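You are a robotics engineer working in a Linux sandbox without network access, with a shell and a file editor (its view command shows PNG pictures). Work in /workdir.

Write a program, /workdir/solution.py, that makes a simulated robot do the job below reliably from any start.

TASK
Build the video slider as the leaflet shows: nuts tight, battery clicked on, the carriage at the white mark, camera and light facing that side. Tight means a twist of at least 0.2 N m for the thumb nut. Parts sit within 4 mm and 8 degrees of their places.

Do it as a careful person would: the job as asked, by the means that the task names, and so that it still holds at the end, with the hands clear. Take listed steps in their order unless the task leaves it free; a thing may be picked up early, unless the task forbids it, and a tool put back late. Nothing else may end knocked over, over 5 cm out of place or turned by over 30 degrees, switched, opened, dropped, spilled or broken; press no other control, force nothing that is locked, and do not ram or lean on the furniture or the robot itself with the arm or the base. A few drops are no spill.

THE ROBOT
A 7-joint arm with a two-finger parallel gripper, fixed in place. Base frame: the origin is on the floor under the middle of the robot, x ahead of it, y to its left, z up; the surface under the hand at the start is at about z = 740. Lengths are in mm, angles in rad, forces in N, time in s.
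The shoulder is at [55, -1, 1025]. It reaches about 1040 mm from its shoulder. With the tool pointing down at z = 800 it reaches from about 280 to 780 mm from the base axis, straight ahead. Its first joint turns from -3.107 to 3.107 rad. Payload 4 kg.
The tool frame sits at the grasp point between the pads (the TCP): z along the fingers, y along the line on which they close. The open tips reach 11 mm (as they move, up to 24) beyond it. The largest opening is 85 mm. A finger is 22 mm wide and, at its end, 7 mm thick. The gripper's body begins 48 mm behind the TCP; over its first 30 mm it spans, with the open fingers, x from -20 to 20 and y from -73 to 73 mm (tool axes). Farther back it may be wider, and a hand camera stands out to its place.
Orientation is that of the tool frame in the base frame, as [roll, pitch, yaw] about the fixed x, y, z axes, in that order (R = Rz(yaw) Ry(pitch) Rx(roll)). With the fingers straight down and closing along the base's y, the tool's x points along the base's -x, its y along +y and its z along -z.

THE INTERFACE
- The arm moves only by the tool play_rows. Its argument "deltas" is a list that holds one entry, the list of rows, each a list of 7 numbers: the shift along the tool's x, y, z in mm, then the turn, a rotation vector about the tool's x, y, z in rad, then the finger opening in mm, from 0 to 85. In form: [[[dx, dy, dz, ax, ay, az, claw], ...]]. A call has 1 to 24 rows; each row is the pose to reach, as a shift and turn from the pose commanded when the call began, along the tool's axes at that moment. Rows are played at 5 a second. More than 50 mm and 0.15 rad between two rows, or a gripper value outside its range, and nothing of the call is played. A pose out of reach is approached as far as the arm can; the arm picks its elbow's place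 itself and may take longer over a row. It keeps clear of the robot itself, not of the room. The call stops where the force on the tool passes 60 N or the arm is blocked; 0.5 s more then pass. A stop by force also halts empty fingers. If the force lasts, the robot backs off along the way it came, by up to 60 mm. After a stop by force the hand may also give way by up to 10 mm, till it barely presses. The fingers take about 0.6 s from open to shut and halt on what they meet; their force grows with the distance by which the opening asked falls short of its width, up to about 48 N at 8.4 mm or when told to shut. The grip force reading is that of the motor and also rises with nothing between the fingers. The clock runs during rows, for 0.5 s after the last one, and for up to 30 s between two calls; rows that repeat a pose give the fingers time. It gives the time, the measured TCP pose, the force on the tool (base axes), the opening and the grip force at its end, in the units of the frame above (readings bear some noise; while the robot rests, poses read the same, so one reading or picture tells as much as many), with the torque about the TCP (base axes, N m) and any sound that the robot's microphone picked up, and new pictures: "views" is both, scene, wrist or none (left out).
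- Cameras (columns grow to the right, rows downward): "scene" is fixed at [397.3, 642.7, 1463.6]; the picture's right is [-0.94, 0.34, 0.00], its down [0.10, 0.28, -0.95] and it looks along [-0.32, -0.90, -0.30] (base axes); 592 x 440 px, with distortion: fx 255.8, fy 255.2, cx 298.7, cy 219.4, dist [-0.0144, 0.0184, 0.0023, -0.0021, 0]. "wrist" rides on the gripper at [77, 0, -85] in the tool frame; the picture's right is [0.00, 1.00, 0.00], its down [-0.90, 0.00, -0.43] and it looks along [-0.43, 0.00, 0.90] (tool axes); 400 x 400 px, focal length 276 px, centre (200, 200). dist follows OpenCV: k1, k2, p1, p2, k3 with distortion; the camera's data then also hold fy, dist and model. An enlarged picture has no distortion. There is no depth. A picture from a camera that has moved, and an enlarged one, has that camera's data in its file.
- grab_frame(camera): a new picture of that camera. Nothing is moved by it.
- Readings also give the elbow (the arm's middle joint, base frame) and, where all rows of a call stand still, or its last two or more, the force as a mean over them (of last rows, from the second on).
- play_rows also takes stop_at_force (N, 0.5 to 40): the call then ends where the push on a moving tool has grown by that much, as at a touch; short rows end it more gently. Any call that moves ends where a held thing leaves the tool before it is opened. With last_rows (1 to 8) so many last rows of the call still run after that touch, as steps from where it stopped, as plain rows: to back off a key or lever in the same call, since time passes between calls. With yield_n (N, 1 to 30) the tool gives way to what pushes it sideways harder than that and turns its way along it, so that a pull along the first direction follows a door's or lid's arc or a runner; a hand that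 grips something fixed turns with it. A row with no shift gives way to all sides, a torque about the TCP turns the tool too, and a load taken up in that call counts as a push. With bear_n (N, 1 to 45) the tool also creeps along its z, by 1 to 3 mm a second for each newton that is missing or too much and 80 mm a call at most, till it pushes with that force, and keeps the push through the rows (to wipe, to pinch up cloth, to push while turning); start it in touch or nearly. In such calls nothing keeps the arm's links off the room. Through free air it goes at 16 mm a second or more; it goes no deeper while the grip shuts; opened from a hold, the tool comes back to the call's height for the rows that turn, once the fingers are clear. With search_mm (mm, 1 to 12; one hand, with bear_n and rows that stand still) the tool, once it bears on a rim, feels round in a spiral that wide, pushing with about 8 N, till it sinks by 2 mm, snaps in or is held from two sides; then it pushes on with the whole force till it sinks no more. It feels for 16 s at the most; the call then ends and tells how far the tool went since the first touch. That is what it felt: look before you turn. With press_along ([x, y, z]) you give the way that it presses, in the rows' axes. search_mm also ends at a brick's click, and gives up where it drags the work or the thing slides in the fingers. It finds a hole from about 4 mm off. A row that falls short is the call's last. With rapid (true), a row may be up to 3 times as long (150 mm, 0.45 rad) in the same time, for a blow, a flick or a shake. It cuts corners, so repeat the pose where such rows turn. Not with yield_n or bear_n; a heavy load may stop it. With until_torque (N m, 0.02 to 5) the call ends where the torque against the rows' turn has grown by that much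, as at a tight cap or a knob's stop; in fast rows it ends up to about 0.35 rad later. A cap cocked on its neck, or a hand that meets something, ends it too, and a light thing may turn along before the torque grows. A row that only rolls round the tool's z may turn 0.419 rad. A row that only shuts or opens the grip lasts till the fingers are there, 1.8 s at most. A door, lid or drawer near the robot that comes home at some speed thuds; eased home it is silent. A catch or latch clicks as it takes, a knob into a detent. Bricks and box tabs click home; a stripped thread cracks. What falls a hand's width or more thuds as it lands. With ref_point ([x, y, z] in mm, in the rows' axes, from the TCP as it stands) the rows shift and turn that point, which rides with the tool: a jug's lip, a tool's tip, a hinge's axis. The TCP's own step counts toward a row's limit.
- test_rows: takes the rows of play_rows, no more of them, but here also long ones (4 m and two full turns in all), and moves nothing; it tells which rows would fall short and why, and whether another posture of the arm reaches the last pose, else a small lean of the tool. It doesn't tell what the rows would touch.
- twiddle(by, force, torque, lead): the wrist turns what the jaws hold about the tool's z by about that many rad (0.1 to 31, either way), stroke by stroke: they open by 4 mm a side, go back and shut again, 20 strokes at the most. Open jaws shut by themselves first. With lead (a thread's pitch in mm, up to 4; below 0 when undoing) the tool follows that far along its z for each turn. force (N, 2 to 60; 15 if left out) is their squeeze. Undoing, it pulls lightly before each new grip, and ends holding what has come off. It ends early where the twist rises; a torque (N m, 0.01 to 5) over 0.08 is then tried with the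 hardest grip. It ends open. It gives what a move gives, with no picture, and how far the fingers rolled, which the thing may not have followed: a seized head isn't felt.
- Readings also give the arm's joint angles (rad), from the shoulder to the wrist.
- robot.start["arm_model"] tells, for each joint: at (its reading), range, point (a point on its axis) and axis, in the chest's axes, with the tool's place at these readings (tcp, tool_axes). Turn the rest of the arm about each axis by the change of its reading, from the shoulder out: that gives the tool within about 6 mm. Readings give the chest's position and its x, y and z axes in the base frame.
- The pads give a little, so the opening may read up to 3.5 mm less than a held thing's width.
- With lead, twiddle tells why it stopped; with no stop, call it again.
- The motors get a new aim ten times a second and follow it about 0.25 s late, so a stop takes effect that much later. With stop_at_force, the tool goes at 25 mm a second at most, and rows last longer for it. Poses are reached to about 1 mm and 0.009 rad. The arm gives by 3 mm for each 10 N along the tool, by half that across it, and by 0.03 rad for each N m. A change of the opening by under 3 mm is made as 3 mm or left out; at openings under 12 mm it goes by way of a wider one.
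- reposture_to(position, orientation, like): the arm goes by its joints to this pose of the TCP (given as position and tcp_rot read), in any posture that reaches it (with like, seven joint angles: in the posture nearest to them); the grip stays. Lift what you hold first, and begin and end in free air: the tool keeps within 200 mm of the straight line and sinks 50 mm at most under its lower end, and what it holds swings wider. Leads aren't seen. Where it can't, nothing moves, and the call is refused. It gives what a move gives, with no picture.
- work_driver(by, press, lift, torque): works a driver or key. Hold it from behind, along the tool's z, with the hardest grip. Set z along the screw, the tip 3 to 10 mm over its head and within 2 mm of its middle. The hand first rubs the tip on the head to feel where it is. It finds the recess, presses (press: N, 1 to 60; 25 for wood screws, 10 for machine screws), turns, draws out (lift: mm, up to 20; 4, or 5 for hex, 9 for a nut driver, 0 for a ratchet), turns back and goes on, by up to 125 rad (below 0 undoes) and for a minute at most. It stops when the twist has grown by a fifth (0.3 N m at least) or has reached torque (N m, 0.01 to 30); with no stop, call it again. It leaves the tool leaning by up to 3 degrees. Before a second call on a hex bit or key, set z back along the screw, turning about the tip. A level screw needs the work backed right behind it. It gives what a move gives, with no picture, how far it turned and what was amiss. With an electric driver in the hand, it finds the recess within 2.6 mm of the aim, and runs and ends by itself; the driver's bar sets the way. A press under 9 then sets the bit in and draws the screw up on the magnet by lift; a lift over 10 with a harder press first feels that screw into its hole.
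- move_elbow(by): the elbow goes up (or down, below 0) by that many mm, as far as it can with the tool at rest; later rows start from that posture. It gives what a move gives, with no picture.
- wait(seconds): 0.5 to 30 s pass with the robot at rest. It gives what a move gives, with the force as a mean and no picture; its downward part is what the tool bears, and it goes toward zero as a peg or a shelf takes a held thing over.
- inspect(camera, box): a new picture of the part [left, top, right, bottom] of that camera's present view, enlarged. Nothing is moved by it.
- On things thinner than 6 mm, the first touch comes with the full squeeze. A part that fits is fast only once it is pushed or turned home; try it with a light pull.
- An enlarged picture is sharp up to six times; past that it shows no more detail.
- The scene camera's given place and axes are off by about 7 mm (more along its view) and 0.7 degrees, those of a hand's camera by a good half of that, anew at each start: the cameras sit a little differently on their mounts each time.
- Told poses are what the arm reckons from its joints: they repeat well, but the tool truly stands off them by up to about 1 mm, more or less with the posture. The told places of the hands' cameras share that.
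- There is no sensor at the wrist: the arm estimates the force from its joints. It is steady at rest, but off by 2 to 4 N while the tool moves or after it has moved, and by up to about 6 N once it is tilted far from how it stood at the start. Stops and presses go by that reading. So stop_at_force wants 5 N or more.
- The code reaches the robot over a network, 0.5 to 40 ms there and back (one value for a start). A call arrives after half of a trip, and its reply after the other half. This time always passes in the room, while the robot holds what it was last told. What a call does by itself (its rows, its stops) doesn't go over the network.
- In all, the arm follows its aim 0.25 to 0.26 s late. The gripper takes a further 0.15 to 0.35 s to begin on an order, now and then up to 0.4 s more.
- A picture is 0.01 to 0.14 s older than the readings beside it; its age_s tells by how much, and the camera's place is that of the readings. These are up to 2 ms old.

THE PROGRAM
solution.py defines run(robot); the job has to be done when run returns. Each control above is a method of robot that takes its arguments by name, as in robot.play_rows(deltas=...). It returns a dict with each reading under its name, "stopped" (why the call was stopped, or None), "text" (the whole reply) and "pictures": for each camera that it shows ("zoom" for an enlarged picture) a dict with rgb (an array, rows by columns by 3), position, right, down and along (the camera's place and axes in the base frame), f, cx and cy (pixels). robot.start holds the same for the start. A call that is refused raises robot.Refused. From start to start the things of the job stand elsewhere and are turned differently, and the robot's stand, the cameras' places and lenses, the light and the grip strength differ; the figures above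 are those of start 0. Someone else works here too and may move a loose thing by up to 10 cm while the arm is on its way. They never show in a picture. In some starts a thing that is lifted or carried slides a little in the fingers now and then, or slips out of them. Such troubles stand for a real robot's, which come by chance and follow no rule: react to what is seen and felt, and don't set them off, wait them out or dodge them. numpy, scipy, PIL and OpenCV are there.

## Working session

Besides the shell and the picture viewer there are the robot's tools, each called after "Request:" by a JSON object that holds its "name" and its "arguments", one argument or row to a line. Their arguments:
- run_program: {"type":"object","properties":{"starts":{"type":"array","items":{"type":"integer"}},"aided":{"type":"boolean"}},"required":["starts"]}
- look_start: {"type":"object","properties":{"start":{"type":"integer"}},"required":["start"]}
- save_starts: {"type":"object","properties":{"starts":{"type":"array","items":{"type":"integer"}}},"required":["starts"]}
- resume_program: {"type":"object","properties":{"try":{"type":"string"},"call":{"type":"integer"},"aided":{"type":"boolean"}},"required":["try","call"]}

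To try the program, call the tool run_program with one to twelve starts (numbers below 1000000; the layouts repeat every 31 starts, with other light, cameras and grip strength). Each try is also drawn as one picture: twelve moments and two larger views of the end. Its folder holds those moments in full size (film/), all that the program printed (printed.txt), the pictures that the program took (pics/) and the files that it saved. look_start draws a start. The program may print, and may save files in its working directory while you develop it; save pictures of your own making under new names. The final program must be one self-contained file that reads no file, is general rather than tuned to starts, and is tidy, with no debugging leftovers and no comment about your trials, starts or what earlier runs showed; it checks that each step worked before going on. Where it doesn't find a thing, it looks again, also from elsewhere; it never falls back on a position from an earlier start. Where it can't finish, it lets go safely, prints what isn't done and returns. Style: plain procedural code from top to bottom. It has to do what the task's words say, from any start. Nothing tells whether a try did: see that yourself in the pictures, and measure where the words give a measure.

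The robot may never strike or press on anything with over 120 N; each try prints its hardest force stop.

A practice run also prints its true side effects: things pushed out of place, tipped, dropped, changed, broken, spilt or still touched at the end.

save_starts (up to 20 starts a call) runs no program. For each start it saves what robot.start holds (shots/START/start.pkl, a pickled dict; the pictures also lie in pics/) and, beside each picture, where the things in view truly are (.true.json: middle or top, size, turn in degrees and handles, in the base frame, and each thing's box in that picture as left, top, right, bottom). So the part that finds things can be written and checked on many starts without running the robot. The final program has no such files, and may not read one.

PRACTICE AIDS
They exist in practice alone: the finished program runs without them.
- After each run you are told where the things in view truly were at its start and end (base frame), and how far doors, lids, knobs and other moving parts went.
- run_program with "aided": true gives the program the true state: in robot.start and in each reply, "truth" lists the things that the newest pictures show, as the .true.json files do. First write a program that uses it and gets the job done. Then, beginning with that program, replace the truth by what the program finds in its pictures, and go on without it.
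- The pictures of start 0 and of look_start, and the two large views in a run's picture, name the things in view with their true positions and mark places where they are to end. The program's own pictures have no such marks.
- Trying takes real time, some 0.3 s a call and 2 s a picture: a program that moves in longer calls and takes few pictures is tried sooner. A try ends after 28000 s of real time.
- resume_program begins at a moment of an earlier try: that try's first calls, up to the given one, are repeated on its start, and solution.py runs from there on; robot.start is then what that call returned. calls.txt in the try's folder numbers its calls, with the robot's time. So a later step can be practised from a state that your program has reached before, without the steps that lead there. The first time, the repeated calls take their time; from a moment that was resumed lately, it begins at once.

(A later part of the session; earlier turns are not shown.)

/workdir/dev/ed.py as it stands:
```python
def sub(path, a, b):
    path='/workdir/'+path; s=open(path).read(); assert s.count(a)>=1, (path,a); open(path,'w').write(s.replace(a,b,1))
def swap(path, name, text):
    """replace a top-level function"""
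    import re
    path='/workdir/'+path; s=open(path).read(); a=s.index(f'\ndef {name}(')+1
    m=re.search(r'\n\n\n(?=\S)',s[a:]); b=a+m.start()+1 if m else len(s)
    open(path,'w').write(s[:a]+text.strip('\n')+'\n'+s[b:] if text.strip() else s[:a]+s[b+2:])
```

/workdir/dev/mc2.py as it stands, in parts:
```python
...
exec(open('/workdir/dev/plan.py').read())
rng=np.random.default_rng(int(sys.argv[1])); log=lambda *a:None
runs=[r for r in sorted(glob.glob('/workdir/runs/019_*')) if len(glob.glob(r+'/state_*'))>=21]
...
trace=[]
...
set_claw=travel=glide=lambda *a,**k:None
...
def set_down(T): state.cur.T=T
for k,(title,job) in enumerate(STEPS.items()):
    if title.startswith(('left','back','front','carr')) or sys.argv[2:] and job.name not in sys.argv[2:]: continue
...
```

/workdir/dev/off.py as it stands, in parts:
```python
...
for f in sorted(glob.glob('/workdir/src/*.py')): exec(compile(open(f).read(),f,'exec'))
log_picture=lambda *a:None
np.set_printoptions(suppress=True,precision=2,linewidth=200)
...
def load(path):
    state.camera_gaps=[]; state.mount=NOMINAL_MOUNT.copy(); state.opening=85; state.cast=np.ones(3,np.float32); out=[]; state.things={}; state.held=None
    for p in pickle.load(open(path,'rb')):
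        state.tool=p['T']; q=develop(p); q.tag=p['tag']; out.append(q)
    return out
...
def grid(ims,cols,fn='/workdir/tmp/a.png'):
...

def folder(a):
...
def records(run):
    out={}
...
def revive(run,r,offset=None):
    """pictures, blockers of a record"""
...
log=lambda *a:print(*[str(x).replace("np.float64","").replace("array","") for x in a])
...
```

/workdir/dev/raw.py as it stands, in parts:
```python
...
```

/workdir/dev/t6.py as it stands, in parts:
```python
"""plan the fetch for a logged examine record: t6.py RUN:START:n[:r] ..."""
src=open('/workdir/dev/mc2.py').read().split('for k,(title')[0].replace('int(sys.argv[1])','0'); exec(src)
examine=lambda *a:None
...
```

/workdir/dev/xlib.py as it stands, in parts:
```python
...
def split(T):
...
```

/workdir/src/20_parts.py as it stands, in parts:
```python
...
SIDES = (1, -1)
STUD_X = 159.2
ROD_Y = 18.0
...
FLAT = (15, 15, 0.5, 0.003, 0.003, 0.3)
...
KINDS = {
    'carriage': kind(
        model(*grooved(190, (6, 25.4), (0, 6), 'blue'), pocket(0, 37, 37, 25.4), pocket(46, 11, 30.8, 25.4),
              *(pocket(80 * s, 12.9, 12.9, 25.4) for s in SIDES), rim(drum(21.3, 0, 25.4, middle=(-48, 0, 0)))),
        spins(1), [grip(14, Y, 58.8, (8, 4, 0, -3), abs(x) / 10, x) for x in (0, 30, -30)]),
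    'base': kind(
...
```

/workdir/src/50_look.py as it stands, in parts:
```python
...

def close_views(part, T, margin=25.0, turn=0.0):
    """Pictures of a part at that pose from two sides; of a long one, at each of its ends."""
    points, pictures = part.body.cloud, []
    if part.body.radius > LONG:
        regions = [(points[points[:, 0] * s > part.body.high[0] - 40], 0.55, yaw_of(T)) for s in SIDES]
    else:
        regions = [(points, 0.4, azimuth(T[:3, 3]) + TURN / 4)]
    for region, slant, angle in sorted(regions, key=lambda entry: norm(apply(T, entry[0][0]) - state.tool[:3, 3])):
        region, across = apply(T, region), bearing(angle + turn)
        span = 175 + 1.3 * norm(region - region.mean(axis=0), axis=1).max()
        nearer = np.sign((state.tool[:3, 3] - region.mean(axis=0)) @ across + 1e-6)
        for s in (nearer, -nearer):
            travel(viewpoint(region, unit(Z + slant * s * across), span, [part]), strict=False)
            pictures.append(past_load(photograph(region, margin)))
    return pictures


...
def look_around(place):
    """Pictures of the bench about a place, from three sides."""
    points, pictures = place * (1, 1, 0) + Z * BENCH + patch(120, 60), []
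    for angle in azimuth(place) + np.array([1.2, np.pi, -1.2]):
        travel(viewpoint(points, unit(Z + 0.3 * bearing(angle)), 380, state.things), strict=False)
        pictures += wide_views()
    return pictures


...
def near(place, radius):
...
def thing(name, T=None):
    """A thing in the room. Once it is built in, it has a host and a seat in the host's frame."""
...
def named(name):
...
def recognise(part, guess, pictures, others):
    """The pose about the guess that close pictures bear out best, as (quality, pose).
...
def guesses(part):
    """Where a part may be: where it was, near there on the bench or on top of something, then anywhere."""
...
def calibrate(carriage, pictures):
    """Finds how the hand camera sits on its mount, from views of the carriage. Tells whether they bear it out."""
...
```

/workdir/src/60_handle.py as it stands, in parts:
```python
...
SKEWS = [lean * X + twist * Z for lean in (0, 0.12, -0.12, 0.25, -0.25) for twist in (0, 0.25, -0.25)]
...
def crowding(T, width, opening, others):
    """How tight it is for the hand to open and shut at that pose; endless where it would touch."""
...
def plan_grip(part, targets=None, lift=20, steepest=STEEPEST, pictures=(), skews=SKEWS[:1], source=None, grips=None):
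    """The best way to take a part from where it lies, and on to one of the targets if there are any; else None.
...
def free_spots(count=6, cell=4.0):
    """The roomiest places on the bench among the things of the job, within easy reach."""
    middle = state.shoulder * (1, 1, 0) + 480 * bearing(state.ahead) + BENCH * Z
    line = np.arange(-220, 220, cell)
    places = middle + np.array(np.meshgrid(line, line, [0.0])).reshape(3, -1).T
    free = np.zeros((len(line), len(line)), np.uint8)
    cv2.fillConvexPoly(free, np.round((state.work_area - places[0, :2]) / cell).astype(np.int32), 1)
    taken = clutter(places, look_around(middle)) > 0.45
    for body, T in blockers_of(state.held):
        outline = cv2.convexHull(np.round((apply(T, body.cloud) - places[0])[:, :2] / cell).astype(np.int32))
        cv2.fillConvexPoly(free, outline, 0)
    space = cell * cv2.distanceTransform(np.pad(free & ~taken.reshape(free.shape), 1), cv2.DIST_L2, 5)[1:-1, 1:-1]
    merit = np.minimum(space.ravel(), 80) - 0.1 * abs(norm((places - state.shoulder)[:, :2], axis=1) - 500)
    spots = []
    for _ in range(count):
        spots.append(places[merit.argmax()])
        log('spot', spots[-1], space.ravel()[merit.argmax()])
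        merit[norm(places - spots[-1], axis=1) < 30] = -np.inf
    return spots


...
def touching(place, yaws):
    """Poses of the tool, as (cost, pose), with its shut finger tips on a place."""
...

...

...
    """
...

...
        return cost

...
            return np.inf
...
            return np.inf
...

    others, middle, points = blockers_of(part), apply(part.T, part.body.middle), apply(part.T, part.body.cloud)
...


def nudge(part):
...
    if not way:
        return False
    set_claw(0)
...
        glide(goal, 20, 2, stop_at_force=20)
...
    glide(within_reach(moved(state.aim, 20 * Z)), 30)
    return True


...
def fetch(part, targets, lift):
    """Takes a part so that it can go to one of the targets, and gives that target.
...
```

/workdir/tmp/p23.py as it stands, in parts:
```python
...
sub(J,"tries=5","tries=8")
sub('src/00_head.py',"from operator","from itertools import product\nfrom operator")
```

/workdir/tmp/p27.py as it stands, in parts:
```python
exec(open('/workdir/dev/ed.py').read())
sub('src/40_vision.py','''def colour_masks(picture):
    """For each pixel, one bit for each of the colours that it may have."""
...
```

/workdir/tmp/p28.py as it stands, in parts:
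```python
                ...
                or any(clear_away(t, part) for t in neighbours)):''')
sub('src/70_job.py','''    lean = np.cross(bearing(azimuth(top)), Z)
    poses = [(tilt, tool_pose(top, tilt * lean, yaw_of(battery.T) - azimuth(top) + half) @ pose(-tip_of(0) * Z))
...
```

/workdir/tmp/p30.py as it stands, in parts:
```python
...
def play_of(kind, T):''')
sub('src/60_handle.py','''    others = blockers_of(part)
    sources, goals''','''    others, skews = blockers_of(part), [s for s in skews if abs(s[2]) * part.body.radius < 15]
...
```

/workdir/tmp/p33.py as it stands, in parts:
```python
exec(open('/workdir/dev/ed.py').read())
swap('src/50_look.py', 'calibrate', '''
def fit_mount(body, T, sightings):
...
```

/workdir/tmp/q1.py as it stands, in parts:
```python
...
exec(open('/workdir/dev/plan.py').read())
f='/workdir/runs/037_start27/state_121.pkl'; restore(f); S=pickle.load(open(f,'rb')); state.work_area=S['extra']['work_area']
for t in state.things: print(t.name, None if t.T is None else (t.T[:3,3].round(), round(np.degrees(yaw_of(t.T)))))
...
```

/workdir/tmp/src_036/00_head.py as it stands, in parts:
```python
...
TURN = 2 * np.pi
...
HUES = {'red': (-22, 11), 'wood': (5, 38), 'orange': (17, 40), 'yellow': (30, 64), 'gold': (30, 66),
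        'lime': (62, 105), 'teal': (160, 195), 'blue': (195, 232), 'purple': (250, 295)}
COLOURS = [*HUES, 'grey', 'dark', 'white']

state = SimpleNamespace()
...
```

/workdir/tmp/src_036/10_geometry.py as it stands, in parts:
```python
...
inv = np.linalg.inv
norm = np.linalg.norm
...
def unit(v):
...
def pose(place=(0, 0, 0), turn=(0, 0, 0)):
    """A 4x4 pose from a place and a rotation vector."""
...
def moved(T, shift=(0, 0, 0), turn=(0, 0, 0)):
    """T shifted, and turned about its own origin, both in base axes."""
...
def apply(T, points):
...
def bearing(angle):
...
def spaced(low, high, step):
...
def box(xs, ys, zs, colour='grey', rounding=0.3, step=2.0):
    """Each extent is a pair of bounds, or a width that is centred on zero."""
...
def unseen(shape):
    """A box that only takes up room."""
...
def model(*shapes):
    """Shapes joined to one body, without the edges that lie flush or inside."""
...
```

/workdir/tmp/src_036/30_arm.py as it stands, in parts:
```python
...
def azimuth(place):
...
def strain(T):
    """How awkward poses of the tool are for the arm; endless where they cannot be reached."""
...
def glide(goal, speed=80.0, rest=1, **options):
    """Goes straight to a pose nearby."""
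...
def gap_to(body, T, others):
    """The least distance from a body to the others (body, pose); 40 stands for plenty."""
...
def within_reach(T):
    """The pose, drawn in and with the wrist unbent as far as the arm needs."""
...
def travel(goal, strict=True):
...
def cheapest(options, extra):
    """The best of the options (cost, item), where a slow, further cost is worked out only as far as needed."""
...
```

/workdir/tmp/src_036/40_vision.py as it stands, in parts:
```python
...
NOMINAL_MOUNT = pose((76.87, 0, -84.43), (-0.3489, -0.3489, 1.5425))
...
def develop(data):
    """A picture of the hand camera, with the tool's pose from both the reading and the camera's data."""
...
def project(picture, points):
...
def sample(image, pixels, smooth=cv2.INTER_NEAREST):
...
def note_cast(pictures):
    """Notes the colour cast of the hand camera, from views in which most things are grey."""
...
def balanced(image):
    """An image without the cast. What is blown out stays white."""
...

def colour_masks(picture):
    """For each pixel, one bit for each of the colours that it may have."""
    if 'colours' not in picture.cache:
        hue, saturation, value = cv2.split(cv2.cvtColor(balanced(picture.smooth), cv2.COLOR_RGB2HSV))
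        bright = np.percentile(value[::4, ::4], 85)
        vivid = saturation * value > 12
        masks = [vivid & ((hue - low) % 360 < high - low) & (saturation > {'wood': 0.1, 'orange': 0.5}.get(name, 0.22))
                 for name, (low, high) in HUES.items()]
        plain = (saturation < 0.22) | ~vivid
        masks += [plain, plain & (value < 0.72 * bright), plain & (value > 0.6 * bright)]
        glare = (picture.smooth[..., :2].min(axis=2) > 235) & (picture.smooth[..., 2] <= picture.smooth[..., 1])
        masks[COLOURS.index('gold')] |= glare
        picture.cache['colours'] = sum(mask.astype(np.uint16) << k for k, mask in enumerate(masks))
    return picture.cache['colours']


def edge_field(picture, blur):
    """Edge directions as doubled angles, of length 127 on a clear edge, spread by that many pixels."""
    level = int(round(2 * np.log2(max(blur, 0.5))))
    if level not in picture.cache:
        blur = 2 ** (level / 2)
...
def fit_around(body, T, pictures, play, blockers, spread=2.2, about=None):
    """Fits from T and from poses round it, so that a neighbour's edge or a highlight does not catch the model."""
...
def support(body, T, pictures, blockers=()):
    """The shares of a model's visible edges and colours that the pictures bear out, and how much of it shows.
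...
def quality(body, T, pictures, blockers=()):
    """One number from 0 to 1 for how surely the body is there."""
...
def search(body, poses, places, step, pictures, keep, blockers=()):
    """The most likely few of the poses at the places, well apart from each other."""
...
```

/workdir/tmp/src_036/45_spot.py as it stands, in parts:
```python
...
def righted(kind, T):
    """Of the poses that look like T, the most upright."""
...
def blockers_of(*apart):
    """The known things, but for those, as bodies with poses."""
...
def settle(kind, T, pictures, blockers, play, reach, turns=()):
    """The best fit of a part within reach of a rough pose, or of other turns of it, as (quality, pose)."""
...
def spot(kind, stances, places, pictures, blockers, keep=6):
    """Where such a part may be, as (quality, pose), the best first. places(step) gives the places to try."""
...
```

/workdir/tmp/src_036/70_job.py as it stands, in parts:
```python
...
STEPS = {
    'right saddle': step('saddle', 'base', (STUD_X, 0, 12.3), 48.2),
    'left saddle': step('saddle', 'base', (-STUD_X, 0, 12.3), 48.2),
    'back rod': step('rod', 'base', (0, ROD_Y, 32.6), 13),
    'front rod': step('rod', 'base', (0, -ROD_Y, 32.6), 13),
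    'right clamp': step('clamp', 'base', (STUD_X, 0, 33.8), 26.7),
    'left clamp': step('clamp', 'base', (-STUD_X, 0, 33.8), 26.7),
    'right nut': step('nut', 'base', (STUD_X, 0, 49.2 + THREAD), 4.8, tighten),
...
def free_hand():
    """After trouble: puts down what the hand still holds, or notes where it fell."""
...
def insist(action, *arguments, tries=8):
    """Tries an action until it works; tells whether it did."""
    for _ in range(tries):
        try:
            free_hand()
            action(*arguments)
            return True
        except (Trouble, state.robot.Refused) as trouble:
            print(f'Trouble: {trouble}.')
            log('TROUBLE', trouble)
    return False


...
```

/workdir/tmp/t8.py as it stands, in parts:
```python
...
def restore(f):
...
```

```bash
cd /workdir && cat > tmp/p35.py <<'EOF'
exec(open('/workdir/dev/ed.py').read())
swap('src/60_handle.py', 'nudge', '''
def plan_nudge(part):
    """The best stroke that draws a part to where it can be gripped, or at least away from what it lies against.

    Gives the stroke and the pose of the tool at its start, or None.
    """
    def stages(stroke):
        return np.outer(np.linspace(0, 1, int(norm(stroke) / 10) + 1), stroke)

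    def hand_cost(T, stroke):
        cost = abs(T[:3, 1] @ unit(stroke)) + strain(moved(T, stroke + 15 * Z))
        for shifted in stages(stroke)[::-2]:
            cost += crowding(moved(T, shifted), 0, 0, others) if cost < np.inf else 0
        return cost

    def drawbacks(way):
        gaps = [gap_to(part.body, moved(part.T, shifted), others) for shifted in stages(way.stroke)]
        if min(gaps) < min(gaps[0] - 1, 3):
            return np.inf
        helps = all(plan_grip(part, source=moved(part.T, share * way.stroke)) for share in (0.8, 1))
        if not helps and (gaps[0] > 10 or gaps[-1] < gaps[0] + 2):
            return np.inf
        yaws = np.arctan2(way.stroke[1], way.stroke[0]) + np.arange(4) * TURN / 4
        cost, way.start = cheapest(touching(top, yaws), lambda T: hand_cost(T, way.stroke))
        return np.inf if cost == np.inf else 0 if helps else 40

    others, middle, points = blockers_of(part), apply(part.T, part.body.middle), apply(part.T, part.body.cloud)
    top, options = max(points, key=lambda p: p[2] - norm((p - middle)[:2])), []
    for stroke in (length * bearing(a) for length in (21, 41, 61, 81, 111) for a in spaced(0, TURN, 0.26)):
        outside = -min(cv2.pointPolygonTest(state.work_area, (middle + stroke)[:2].tolist(), True), 0)
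        if outside < 10 or norm(stroke) < 30:
            cost = norm(stroke) + outside - 0.5 * gap_to(part.body, moved(part.T, stroke), others)
            options.append((cost, SimpleNamespace(stroke=stroke)))
    return cheapest(options, drawbacks)[1]


def nudge(part):
    """Draws a part over the bench, with the shut finger tips on its top. Tells whether it could."""
    way = plan_nudge(part)
    log('nudge', part.name, way and way.stroke)
    if not way:
        return False
    set_claw(0)
    travel(moved(way.start, 15 * Z))
    for goal in (moved(way.start, -3 * Z), moved(way.start, way.stroke - 3 * Z)):
        glide(goal, 20, 2, stop_at_force=20)
    part.T = moved(part.T, 0.9 * (state.tool - way.start)[:3, 3] * (1, 1, 0))
    glide(within_reach(moved(state.aim, 20 * Z)), 30)
    return True
''')
sub('dev/mc2.py', '''real_nudge=nudge
def nudge(part):
    global log
    got=[]; log=lambda *a:got.append(a); ok=real_nudge(part); log=lambda *a:None
    trace.append(f'nudge {got[0][3]:.0f}>{got[0][4]:.0f} {ok}')
    if ok: part.T=moved(part.T,got[0][2]*0.8)
    return ok''', '''def nudge(part):
    way=plan_nudge(part); trace.append(f'nudge {way and way.stroke[:2].round()}')
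    if way: part.T=moved(part.T,way.stroke*0.9)
    return bool(way)''')
EOF
python3 tmp/p35.py && cat > tmp/q2.py <<'EOF'
import sys
src=open('/workdir/dev/mc2.py').read().split('for k,(title')[0].replace('int(sys.argv[1])','0'); exec(src)
f='/workdir/runs/037_start27/state_121.pkl'; restore(f); state.work_area=pickle.load(open(f,'rb'))['extra']['work_area']
part=max(named('clamp'),key=lambda t:t.T[0,3]); job=STEPS['left clamp']; host=named('base')[0]
L=named('leaflet')[0]; b=L.body
L.body=model(box(420,(0,150),(-2,0),'white',0,6),unseen(box(420,(150,297),(-2,0),step=50))); print('thin leaflet',bool(plan_grip(part,skews=SKEWS))); L.body=b
t0=time.time(); fetch(part,[host.T@job.seat@S for S in part.alike],job.entry+10); print(trace,time.time()-t0)
EOF
OMP_NUM_THREADS=1 python3 tmp/q2.py; OMP_NUM_THREADS=1 python3 dev/t6.py 32:225:28
```

```text
thin leaflet False
['nudge None', 'nut w26 0.39>0.39', 'nudge [-64.  49.]', 'cla w24 0.26>0.26'] 34.408381938934326
32:225:28 ok rod [ 0. -0.  1.] ['nudge [19.  8.]', 'rod w15 0.13>0.13'] 16s
```

```bash
cd /workdir && awk '$2>1640 && $2<1900 {printf "%s:%s%s ", $1, substr($4,1,1), ($1%10==0?"("$2")":"")}' runs/036_start26/calls.txt; python3 dev/raw.py 36:26 690 790 7 0.45
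```

```text
629:p 630:i(1644.6) 631:p 632:i 633:p 634:p 635:p 636:i 637:p 638:p 639:i 640:p(1665.9) 641:p 642:p 643:i 644:p 645:p 646:p 647:p 648:p 649:p 650:p(1682.7) 651:p 652:i 653:p 654:i 655:p 656:p 657:i 658:p 659:p 660:i(1704.8) 661:p 662:p 663:i 664:p 665:p 666:i 667:p 668:p 669:i 670:p(1724.3) 671:p 672:p 673:i 674:p 675:p 676:p 677:p 678:p 679:p 680:p(1737.6) 681:p 682:i 683:p 684:i 685:p 686:i 687:p 688:i 689:p 690:p(1760.2) 691:i 692:p 693:p 694:i 695:p 696:p 697:p 698:i 699:p 700:p(1779.5) 701:p 702:p 703:p 704:p 705:p 706:i 707:p 708:i 709:p 710:p(1798.0) 711:p 712:p 713:p 714:p 715:p 716:p 717:p 718:p 719:p 720:p(1810.4) 721:p 722:i 723:p 724:i 725:p 726:p 727:p 728:i 729:p 730:p(1835.6) 731:i 732:p 733:p 734:p 735:p 736:i 737:p 738:i 739:p 740:g(1853.8) 741:i 742:i 743:p 744:g 745:i 746:i 747:p 748:g 749:i 750:i(1860.1) 751:p 752:p 753:g 754:i 755:i 756:p 757:g 758:i 759:i 760:p(1889.9) 761:g 762:i 763:i 764:p 765:g 766:i 767:i 768:p 769:g 770:i(1896.0) 771:i 772:p 773:g 774:i 775:i 
```

View /workdir/tmp/a.png

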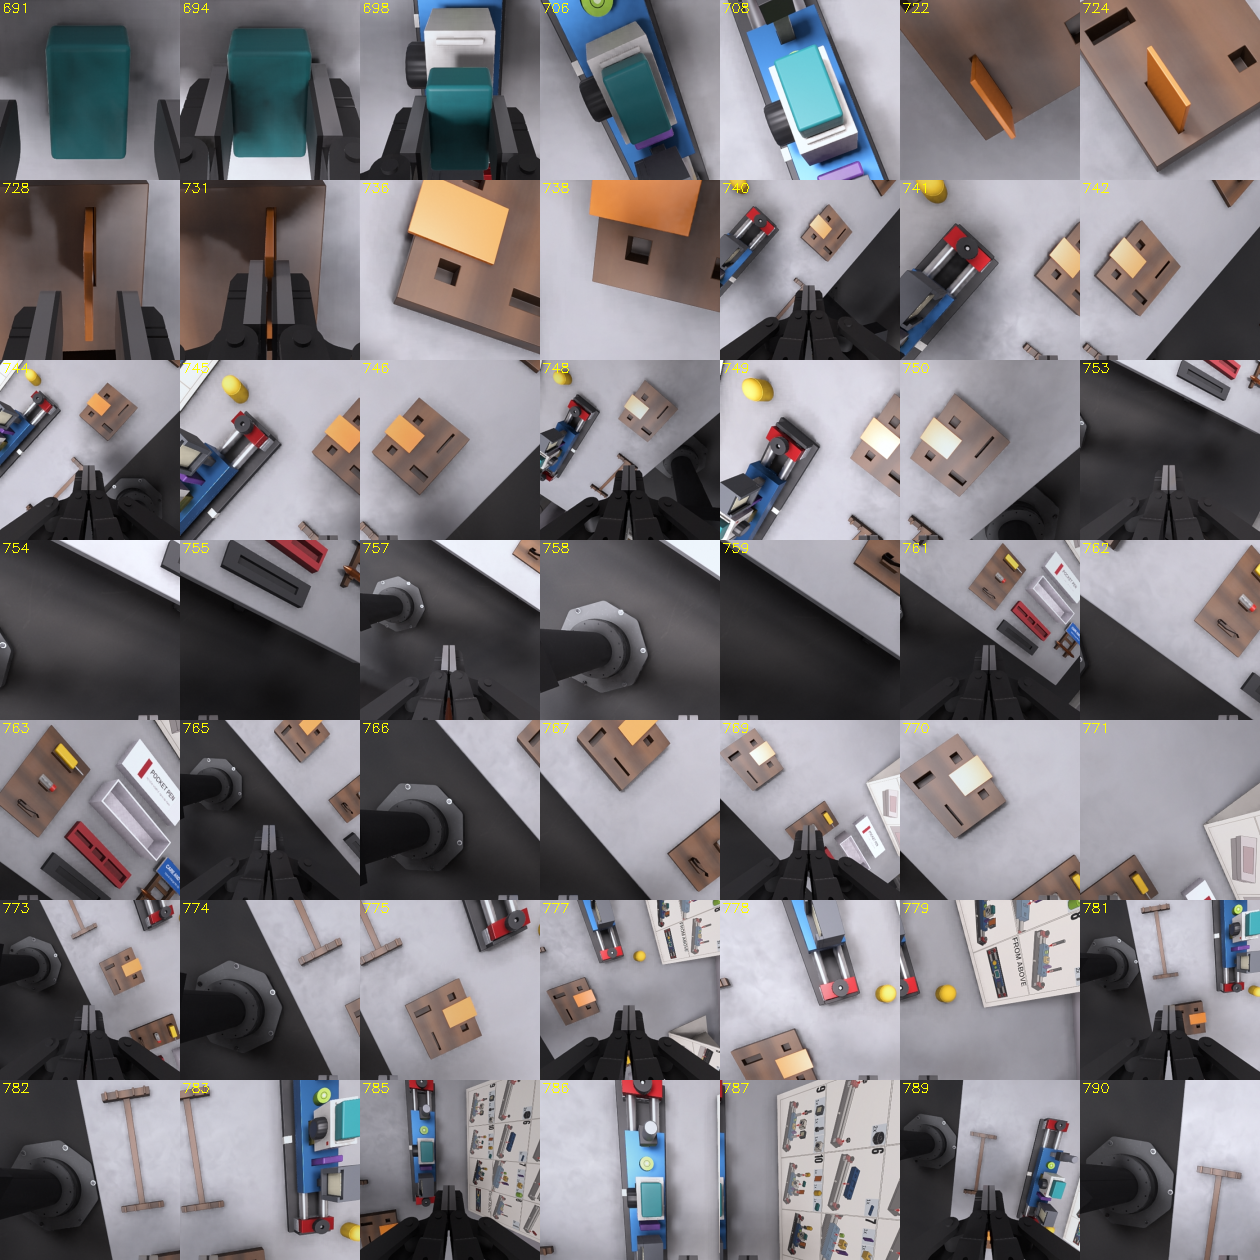

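```bash
cd /workdir; ls runs/036_start26/pics | sed -n '3,6p'; cat > dev/t9.py <<'EOF'
"""pictures of a run without logs"""
exec(open('/workdir/dev/off.py').read())
import re
def rawpics(run,lo,hi,opening=0):
    calls=[int(l.split()[0].strip('.:')) for l in open(run+'/calls.txt') if re.search('grab_frame|inspect',l)]
    fs=sorted((f for f in glob.glob(run+'/pics/*.png') if '/000_' not in f),key=lambda f:int(f.split('/')[-1].split('_')[0]))
    out={}
    for c,f in zip(calls,fs):
        if lo<=c<=hi:
            d=json.load(open(f[:-4]+'.json')); d['rgb']=cv2.imread(f)[...,::-1]
            told=pose(d['position'],Rotation.from_matrix(np.column_stack([d['right'],d['down'],d['along']])).as_rotvec())
            state.tool=told@inv(NOMINAL_MOUNT); state.camera_gaps=[]; state.opening=opening
            out[c]=develop(d); out[c].rgb=d['rgb']
    return out
state.mount=NOMINAL_MOUNT; state.cast=np.ones(3,np.float32); state.held=None; state.things=[]; state.shoulder=np.array([58,0,1025.])
EOF
cat $(ls runs/036_start26/pics/*.json | sed -n '8p'); cat > tmp/q3.py <<'EOF'
exec(open('/workdir/dev/t9.py').read())
run=folder('36:26'); note_cast(list(rawpics(run,17,77,85).values())); print(state.cast)
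P=rawpics(run,736,790)
for c,(u,v) in {736:(460-360,220-180),738:(640-540,200-180),740:(820-720,226-180),742:(1128-1080,258-180),744:(99,404-360),746:(403-360,434-360),748:(636-720,408-360),750:(1140-1080,438-360),770:(970-900,775-720),775:(460-360,1012-900),777:(583-540,998-900)}.items():
    p=P[c]; u,v=int(u/.45),int(v/.45); b=balanced(p.smooth); h=cv2.cvtColor(b,cv2.COLOR_RGB2HSV); print(c,p.smooth[v,u].round(),h[v,u],np.percentile(h[...,2],85).round())
ims=[]
for a in ('32:134','32:74','37:23'):
    run=folder(a); R=records(run)
    for r in [r for r in R.values() if r['tag']=='calibrate'][:6]:
        p=revive(run,r)[0][0]; u=project(p,apply(r['T'],np.array([[-25,22,25.4],[60,22,25.4]]))); h=cv2.cvtColor(balanced(p.smooth),cv2.COLOR_RGB2HSV)
        print(a,round(r['q'],2),sample(p.smooth,u).round().ravel(),sample(h,u).ravel(),np.percentile(h[...,2],85).round()); ims.append(cv2.resize(p.rgb[...,::-1],(200,200)))
grid(ims,6)
EOF
OMP_NUM_THREADS=1 python3 tmp/q3.py
```

```text
000_wrist.json
000_wrist.png
002_wrist.json
002_wrist.png
{"position": [486.3, -462.4, 1035.5], "right": [0.3378, -0.9227, -0.186], "down": [-0.7787, -0.385, 0.4955], "along": [-0.5288, -0.0226, -0.8485], "f": 468.9, "cx": 217.9, "cy": 340.4, "age_s": 0.041}[0.99 0.98 1.03]
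736 [246. 199. 136.] [ 36.96   0.47 248.67] 248.0
738 [208. 127.  71.] [ 25.73   0.67 210.3 ] 207.0
740 [238. 203. 152.] [ 38.54   0.39 240.37] 187.0
742 [232. 201. 152.] [ 40.38   0.37 234.16] 196.0
744 [240. 163.  89.] [ 30.9    0.65 242.99] 203.0
746 [234. 166.  94.] [ 32.4    0.61 235.96] 196.0
748 [215. 217. 204.] [ 69.92   0.11 221.45] 183.0
750 [137. 111. 103.] [ 22.06   0.28 138.17] 194.0
770 [232. 237. 228.] [ 81.24   0.09 241.87] 203.0
775 [228. 179. 113.] [ 36.31   0.52 230.15] 199.0
777 [245. 170. 115.] [ 27.51   0.55 247.21] 186.0
32:134 0.27 [103. 188. 254. 140. 236. 255.] [200.65   0.57 241.62 180.     0.41 244.35] 247.0
32:134 0.96 [105. 188. 254. 109. 198. 255.] [200.84   0.56 241.82 196.92   0.54 241.97] 242.0
32:134 0.07 [134. 132. 148. 130. 224. 254.] [231.85   0.03 141.11 184.91   0.45 241.34] 263.0
32:134 0.88 [108. 197. 255. 103. 186. 255.] [197.41   0.54 242.32 201.67   0.57 242.28] 263.0
32:134 0.67 [168. 254. 255.  81. 148. 239.] [180.     0.35 263.56 210.52   0.64 227.24] 263.0
32:134 0.98 [ 70. 128. 213.  62. 112. 187.] [212.18   0.65 202.62 212.16   0.64 177.52] 261.0
32:74 0.64 [ 63. 162. 254.  71. 175. 255.] [201.31   0.58 207.67 196.35   0.54 208.32] 208.0
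32:74 0.97 [ 58. 152. 255.  63. 161. 255.] [205.47   0.62 208.16 202.26   0.59 208.09] 208.0
32:74 0.14 [140. 254. 255.  81. 194. 254.] [180.     0.25 257.85 186.73   0.46 207.74] 236.0
32:74 0.21 [ 87. 208. 253.  71. 184. 252.] [180.     0.43 211.1  190.87   0.53 205.85] 250.0
32:74 0.7 [104. 220. 255.  53. 136. 245.] [180.     0.36 222.63 209.55   0.64 200.15] 233.0
32:74 0.97 [ 43. 117. 218.  26.  77. 149.] [209.89   0.67 177.82 210.44   0.71 121.82] 207.0
37:23 0.85 [ 67. 124. 195.  98. 166. 238.] [210.02   0.64 188.93 206.97   0.58 231.27] 221.0
37:23 0.97 [ 80. 140. 219.  83. 151. 232.] [210.8    0.63 213.08 209.39   0.63 225.55] 227.0
37:23 0.52 [174. 237. 254. 121. 195. 255.] [181.38   0.3  246.76 201.95   0.51 247.56] 246.0
37:23 0.57 [106. 180. 254.  94. 168. 255.] [205.7    0.57 246.76 208.86   0.62 247.26] 246.0
37:23 0.69 [179. 248. 255.  70. 127. 202.] [180.     0.3  255.65 210.73   0.64 195.8 ] 246.0
37:23 0.62 [ 79. 141. 220.  55.  96. 159.] [210.1    0.63 213.29 213.14   0.65 154.3 ] 242.0
```

View /workdir/tmp/a.png

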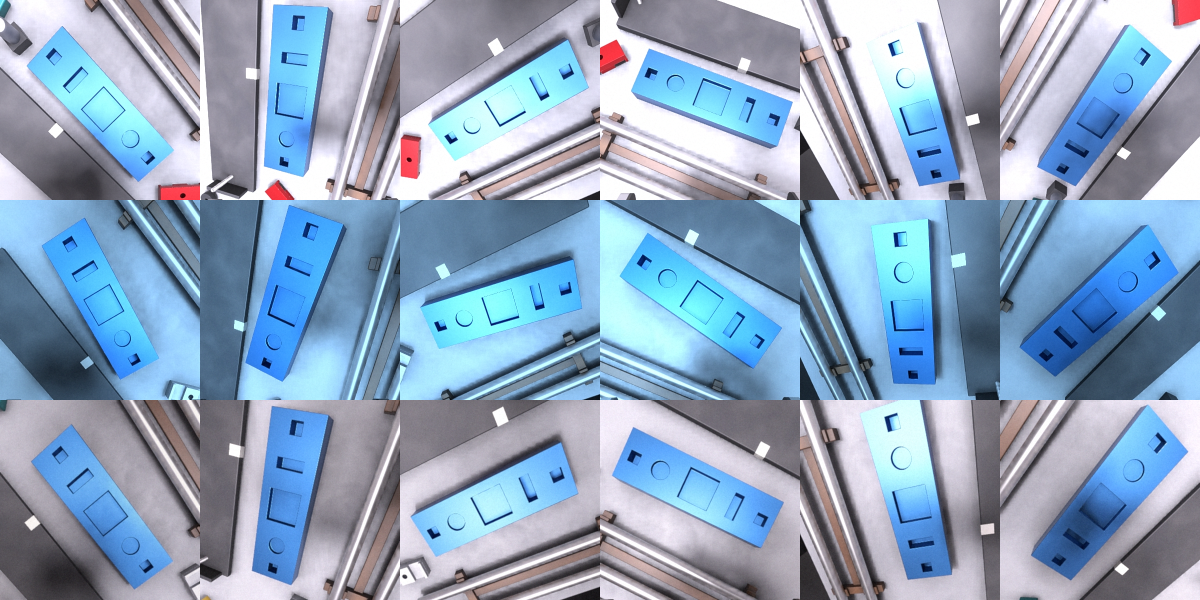

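```bash
cd /workdir && cat > tmp/q4.py <<'EOF'
import sys
exec(open('/workdir/dev/t9.py').read())
run=folder('36:26'); note_cast(list(rawpics(run,17,77,85).values()))
cal=list(rawpics(run,1,17,85).items()); cal=[p for c,p in cal if p.f>280][:6]
c=thing('carriage',pose((390,-437,740),Z*np.radians(-129))); print(calibrate(c,cal),(inv(NOMINAL_MOUNT)@state.mount)[:3,3])
P=rawpics(run,736,750); wide=[p for k,p in P.items() if k>=740]
f=spot(KINDS['stand'],KINDS['stand'].stances,near(np.array([220,-560,740.]),80),wide,[]); print(f[0][0],f[0][1][:3,3])
st=thing('stand',f[0][1]); part=thing('filter',pose((270,-550,740))); part.fell=True; state.things=[st,part]
look_around=lambda p:wide; sweep=lambda t:sys.exit()
close_views=lambda *a,**k:[P[736],P[738]]
for g in guesses(part):
    r=recognise(part,righted(part.kind,g),close_views(),blockers_of(part)); print('guess',g[:3,3],r[0],r[1][:3,3],r[1][2,:3],vars(support(part.body,r[1],close_views(),blockers_of(part))))
EOF
echo before; OMP_NUM_THREADS=1 python3 tmp/q4.py; cat > tmp/p36.py <<'EOF'
exec(open('/workdir/dev/ed.py').read())
sub('src/00_head.py', "COLOURS = [", "GLARING_HUES = {'orange': (17, 64), 'blue': (175, 232)}\nCOLOURS = [")
swap('src/40_vision.py', 'colour_masks', '''
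def colour_masks(picture):
    """For each pixel, one bit for each of the colours that it may have. Glare pales a colour and shifts its hue."""
    def tinted(low, high, least):
        return vivid & ((hue - low) % 360 < high - low) & (saturation > least)

    if 'colours' not in picture.cache:
        hue, saturation, value = cv2.split(cv2.cvtColor(balanced(picture.smooth), cv2.COLOR_RGB2HSV))
        red, green, blue = cv2.split(picture.smooth)
        bright, vivid = np.percentile(value[::4, ::4], 85), saturation * value > 12
        masks = {name: tinted(*hues, {'wood': 0.1, 'orange': 0.5}.get(name, 0.22)) for name, hues in HUES.items()}
        plain = (saturation < 0.22) | ~vivid
        masks.update(grey=plain, dark=plain & (value < 0.72 * bright), white=plain & (value > 0.6 * bright))
        glare = (value > 1.08 * bright) | (np.maximum(red, blue) > 235)
        for name, hues in GLARING_HUES.items():
            masks[name] |= glare & tinted(*hues, 0.15)
        masks['gold'] |= (np.minimum(red, green) > 235) & (blue <= green)
        picture.cache['colours'] = sum(masks[name].astype(np.uint16) << k for k, name in enumerate(COLOURS))
    return picture.cache['colours']
''')
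sub('src/50_look.py', "regions = [(points, 0.4, azimuth(T[:3, 3]) + TURN / 4)]", "regions = [(points, 0.4, azimuth(T[:3, 3]) + TURN / 4 + other_side())]")
sub('src/50_look.py', "for angle in azimuth(place) + np.array([1.2, np.pi, -1.2]):", "for angle in azimuth(place) + other_side() + np.array([1.2, np.pi, -1.2]):")
sub('src/50_look.py', "def close_views(", '''def other_side():
    """By how much the views are swung round, so that each new try at a step sees things differently."""
    return 0.9 * np.sin(2.2 * state.attempt)


def close_views(''')
sub('src/70_job.py', """    for _ in range(tries):
        try:
            free_hand()""", """    for attempt in range(tries):
        state.attempt = attempt
        try:
            free_hand()""")
sub('dev/off.py', "log_picture=lambda", "state.attempt=0\nlog_picture=lambda")
EOF
python3 tmp/p36.py; echo after; OMP_NUM_THREADS=1 python3 tmp/q4.py
```

```text
before
sightings [0.99 0.96 0.95 0.98 0.96 0.98]
sightings [0.99 0.96 0.95 0.98 0.96 0.98]
sightings [0.99 0.96 0.95 0.98 0.96 0.98]
True [-0.08 -1.48  0.7 ]
0.88081755828118 [ 215.58 -557.29  740.01]
guess [ 270. -550.  740.] 0.04313137219096534 [ 267.25 -554.03  745.56] [0.05 0.04 1.  ] {'edges': np.float64(0.4403282362135686), 'matched': np.float64(51.118635087095946), 'colours': np.float64(0.058771664377270195), 'shown': np.float64(1.3093174257485591)}
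spotted filter [((0.03), ([ 292., -568.,  759.]), ([ 1., -0., -0.])), ((0.02), ([ 223., -601.,  745.]), ([-0.,  0.,  1.])), ((0.02), ([ 221., -513.,  744.]), ([-0.,  0.,  1.])), ((0.01), ([ 272., -584.,  740.]), ([0., 0., 1.]))]
spotted filter [((0.04), ([ 233., -549.,  772.]), ([ 1., -0.,  0.])), ((0.03), ([ 287., -560.,  770.]), ([ 1. , -0. ,  0.1])), ((0.02), ([ 222., -511.,  755.]), ([-0.,  0.,  1.])), ((0.02), ([ 208., -497.,  771.]), ([ 1. , -0. ,  0.1]))]
after
sightings [0.99 0.96 0.95 0.98 0.96 0.98]
sightings [0.99 0.96 0.95 0.98 0.96 0.98]
sightings [0.99 0.96 0.95 0.98 0.96 0.98]
True [-0.08 -1.48  0.7 ]
0.88081755828118 [ 215.58 -557.29  740.01]
guess [ 270. -550.  740.] 0.04313137219096534 [ 267.25 -554.03  745.56] [0.05 0.04 1.  ] {'edges': np.float64(0.4403282362135686), 'matched': np.float64(51.118635087095946), 'colours': np.float64(0.058771664377270195), 'shown': np.float64(1.3093174257485591)}
spotted filter [((0.26), ([ 239., -565.,  744.]), ([ 0., -0.,  1.])), ((0.05), ([ 273., -591.,  758.]), ([ 1., -0., -0.])), ((0.04), ([ 273., -587.,  745.]), ([0., 0., 1.])), ((0.04), ([ 278., -584.,  740.]), ([ 0., -0.,  1.]))]
spotted filter [((0.95), ([ 220., -559.,  760.]), ([0., 1., 0.])), ((0.17), ([ 221., -560.,  760.]), ([0., 0., 1.])), ((0.11), ([ 283., -564.,  784.]), ([ 1. , -0. , -0.1])), ((0.09), ([ 270., -588.,  760.]), ([0., 0., 1.]))]
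guess [ 219.73 -558.89  760.11] 0.9333053761512282 [ 219.76 -559.3   760.85] [ 0.03  1.   -0.  ] {'edges': np.float64(0.9933053761512283), 'matched': np.float64(195.97513666121995), 'colours': np.float64(0.9999999942706642), 'shown': np.float64(1.380466598455183)}
```

```bash
cd /workdir && cat > tmp/q5.py <<'EOF'
exec(open('/workdir/dev/t9.py').read())
out=[]
for run in sorted(glob.glob('/workdir/runs/03[245]_start*')+glob.glob('/workdir/runs/026_start*')):
    try: R=records(run)
    except Exception: continue
    for r in R.values():
        if r['tag']=='seated' and r['name']=='rod':
            pics,others=revive(run,r); out.append((min(quality(KINDS['rod'].body,r['T'],pics[k:k+2],others) for k in (0,2)),r['q'],run[-12:],r['n']))
for o in sorted(out)[:14]: print(round(o[0],2),round(o[1],2),*o[2:])
print(len(out))
EOF
OMP_NUM_THREADS=1 python3 tmp/q5.py; for d in runs/03[245]_start* runs/026_start*; do awk '/===== back rod/,/===== right clamp/' $d/log.txt | grep -B1 "seated rod" | grep pushed | awk '{printf "%s ", $6}' | tr -d ']'; done; echo; python3 dev/raw.py 36:23 740 860 8 0.4
```

```text
0.66 0.82 032_start226 28
0.69 0.82 /032_start94 36
0.71 0.82 034_start233 28
0.72 0.84 035_start106 42
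0.75 0.84 /032_start74 35
0.76 0.85 034_start188 28
0.77 0.86 /035_start95 35
0.79 0.87 /026_start70 37
0.79 0.88 /026_start77 37
0.79 0.85 032_start200 30
0.79 0.87 /032_start99 29
0.8 0.86 034_start172 30
0.8 0.89 034_start172 34
0.81 0.89 /026_start62 29
62
0.7 0.53 -0.27 0.04 -0.37 0.62 0.58 -0.15 -0.23 0.27 0.19 -0.18 0.79 0.79 0.15 0.22 0.81 -0.34 0.91 -0.42 -0.3 -0.51 0.54 -0.16 -0.33 0.2 0.66 0.69 0.41 0.61 0.36 -0.48 0.5 0.32 0.68 -0.81 -0.58 0.74 -0.08 -0.22 0.46 -0.5 -0.08 -0.51 0.14 0.1 0.31 -0.13 0 -0.27 0.6 0.64 0.44 -0.33 -0.13 0.32 0.31 0.87 0.4 -0.54 -0.2 0.46 
```

View /workdir/tmp/a.png

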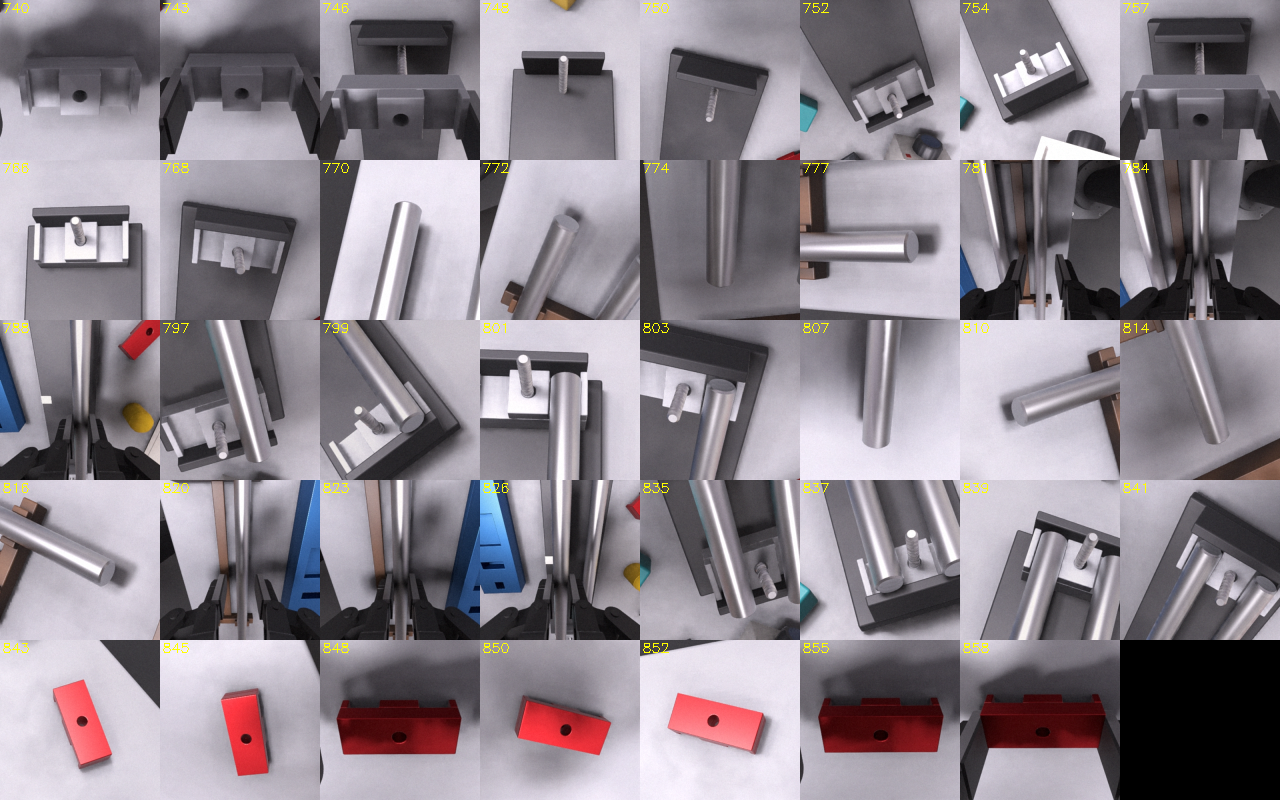

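```bash
cd /workdir && cat > tmp/q6.py <<'EOF'
exec(open('/workdir/dev/t9.py').read())
log=lambda *a:None
run=folder('36:23'); note_cast(list(rawpics(run,17,77,85).values()))
cal=[p for c,p in rawpics(run,1,17,85).items() if p.f>280][:6]
c=thing('carriage',pose((401,-281,740),Z*np.radians(-134))); print(calibrate(c,cal),(inv(NOMINAL_MOUNT)@state.mount)[:3,3])
for lo,hi,y in ((797,803,ROD_Y),(835,841,-ROD_Y)):
    pics=list(rawpics(run,lo,hi,22).values()); b=KINDS['rod'].body
    q,H=settle(KINDS['base'],pose((446,-391,740),Z*np.radians(-136)),pics,[],FLAT,8); print(q,H[:3,3])
    others=[(KINDS['base'].body,H)]+[(KINDS['saddle'].body,H@pose((s*STUD_X,0,12.3))) for s in SIDES]
    wanted=H@pose((0,y,32.6)); T=fit_around(b,wanted,pics,(3,3,3,.02,.02,.05),others,1.5)
    print(quality(b,T,pics,others),[quality(b,T,pics[k:k+2],others) for k in (0,2)],(inv(wanted)@T)[:3,3])
EOF
OMP_NUM_THREADS=1 python3 tmp/q6.py; python3 - <<'EOF'
import glob,re,collections
D=collections.defaultdict(list)
for f in glob.glob('/workdir/runs/0[23]*/log.txt'):
    last=None
    for l in open(f):
        w=l.split()
        if len(w)>5 and w[2] in('pushed','forced','landed'): last=float(w[5].rstrip(']'))
        if len(w)>5 and w[3]=='seated' and last is not None: D[w[4]].append(last); last=None
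for k,v in D.items(): print(k,len(v),sorted(v)[-5:])
EOF
```

```text
True [-0.66 -0.36 12.41]
0.5830138986787144 [ 444.67 -393.26  739.86]
0.5828973978765529 [np.float64(0.4685397527295642), np.float64(0.7101994506346533)] [-0.71  0.99  0.01]
0.5929978954836038 [ 444.48 -393.54  740.04]
0.5821662819112007 [np.float64(0.3980300214600417), np.float64(0.7521151855595366)] [1.09 1.21 1.21]
saddle 115 [0.74, 1.01, 1.72, 2.18, 2.74]
rod 107 [1.04, 1.04, 1.15, 1.23, 1.77]
clamp 103 [-0.14, -0.12, 0.09, 0.24, 2.27]
nut 104 [-0.47, -0.42, -0.41, -0.33, -0.23]
carriage 47 [0.35, 0.4, 0.42, 0.98, 1.3]
level 46 [-0.16, -0.16, -0.05, -0.04, -0.03]
riser 46 [0.03, 0.1, 0.23, 0.23, 0.37]
drive 45 [-0.0, 0.05, 0.14, 1.74, 3.51]
post 92 [1.16, 1.91, 2.39, 3.04, 3.59]
camera 46 [0.16, 0.32, 0.4, 0.55, 1.08]
light 46 [0.15, 0.23, 0.5, 0.57, 1.03]
microphone 46 [-0.23, -0.11, 0.01, 0.62, 1.39]
battery 47 [0.84, 0.87, 1.16, 1.27, 1.6]
filter 40 [-1.93, -1.66, -1.48, -1.2, -0.59]
windscreen 45 [0.26, 0.27, 0.45, 0.53, 7.68]
```

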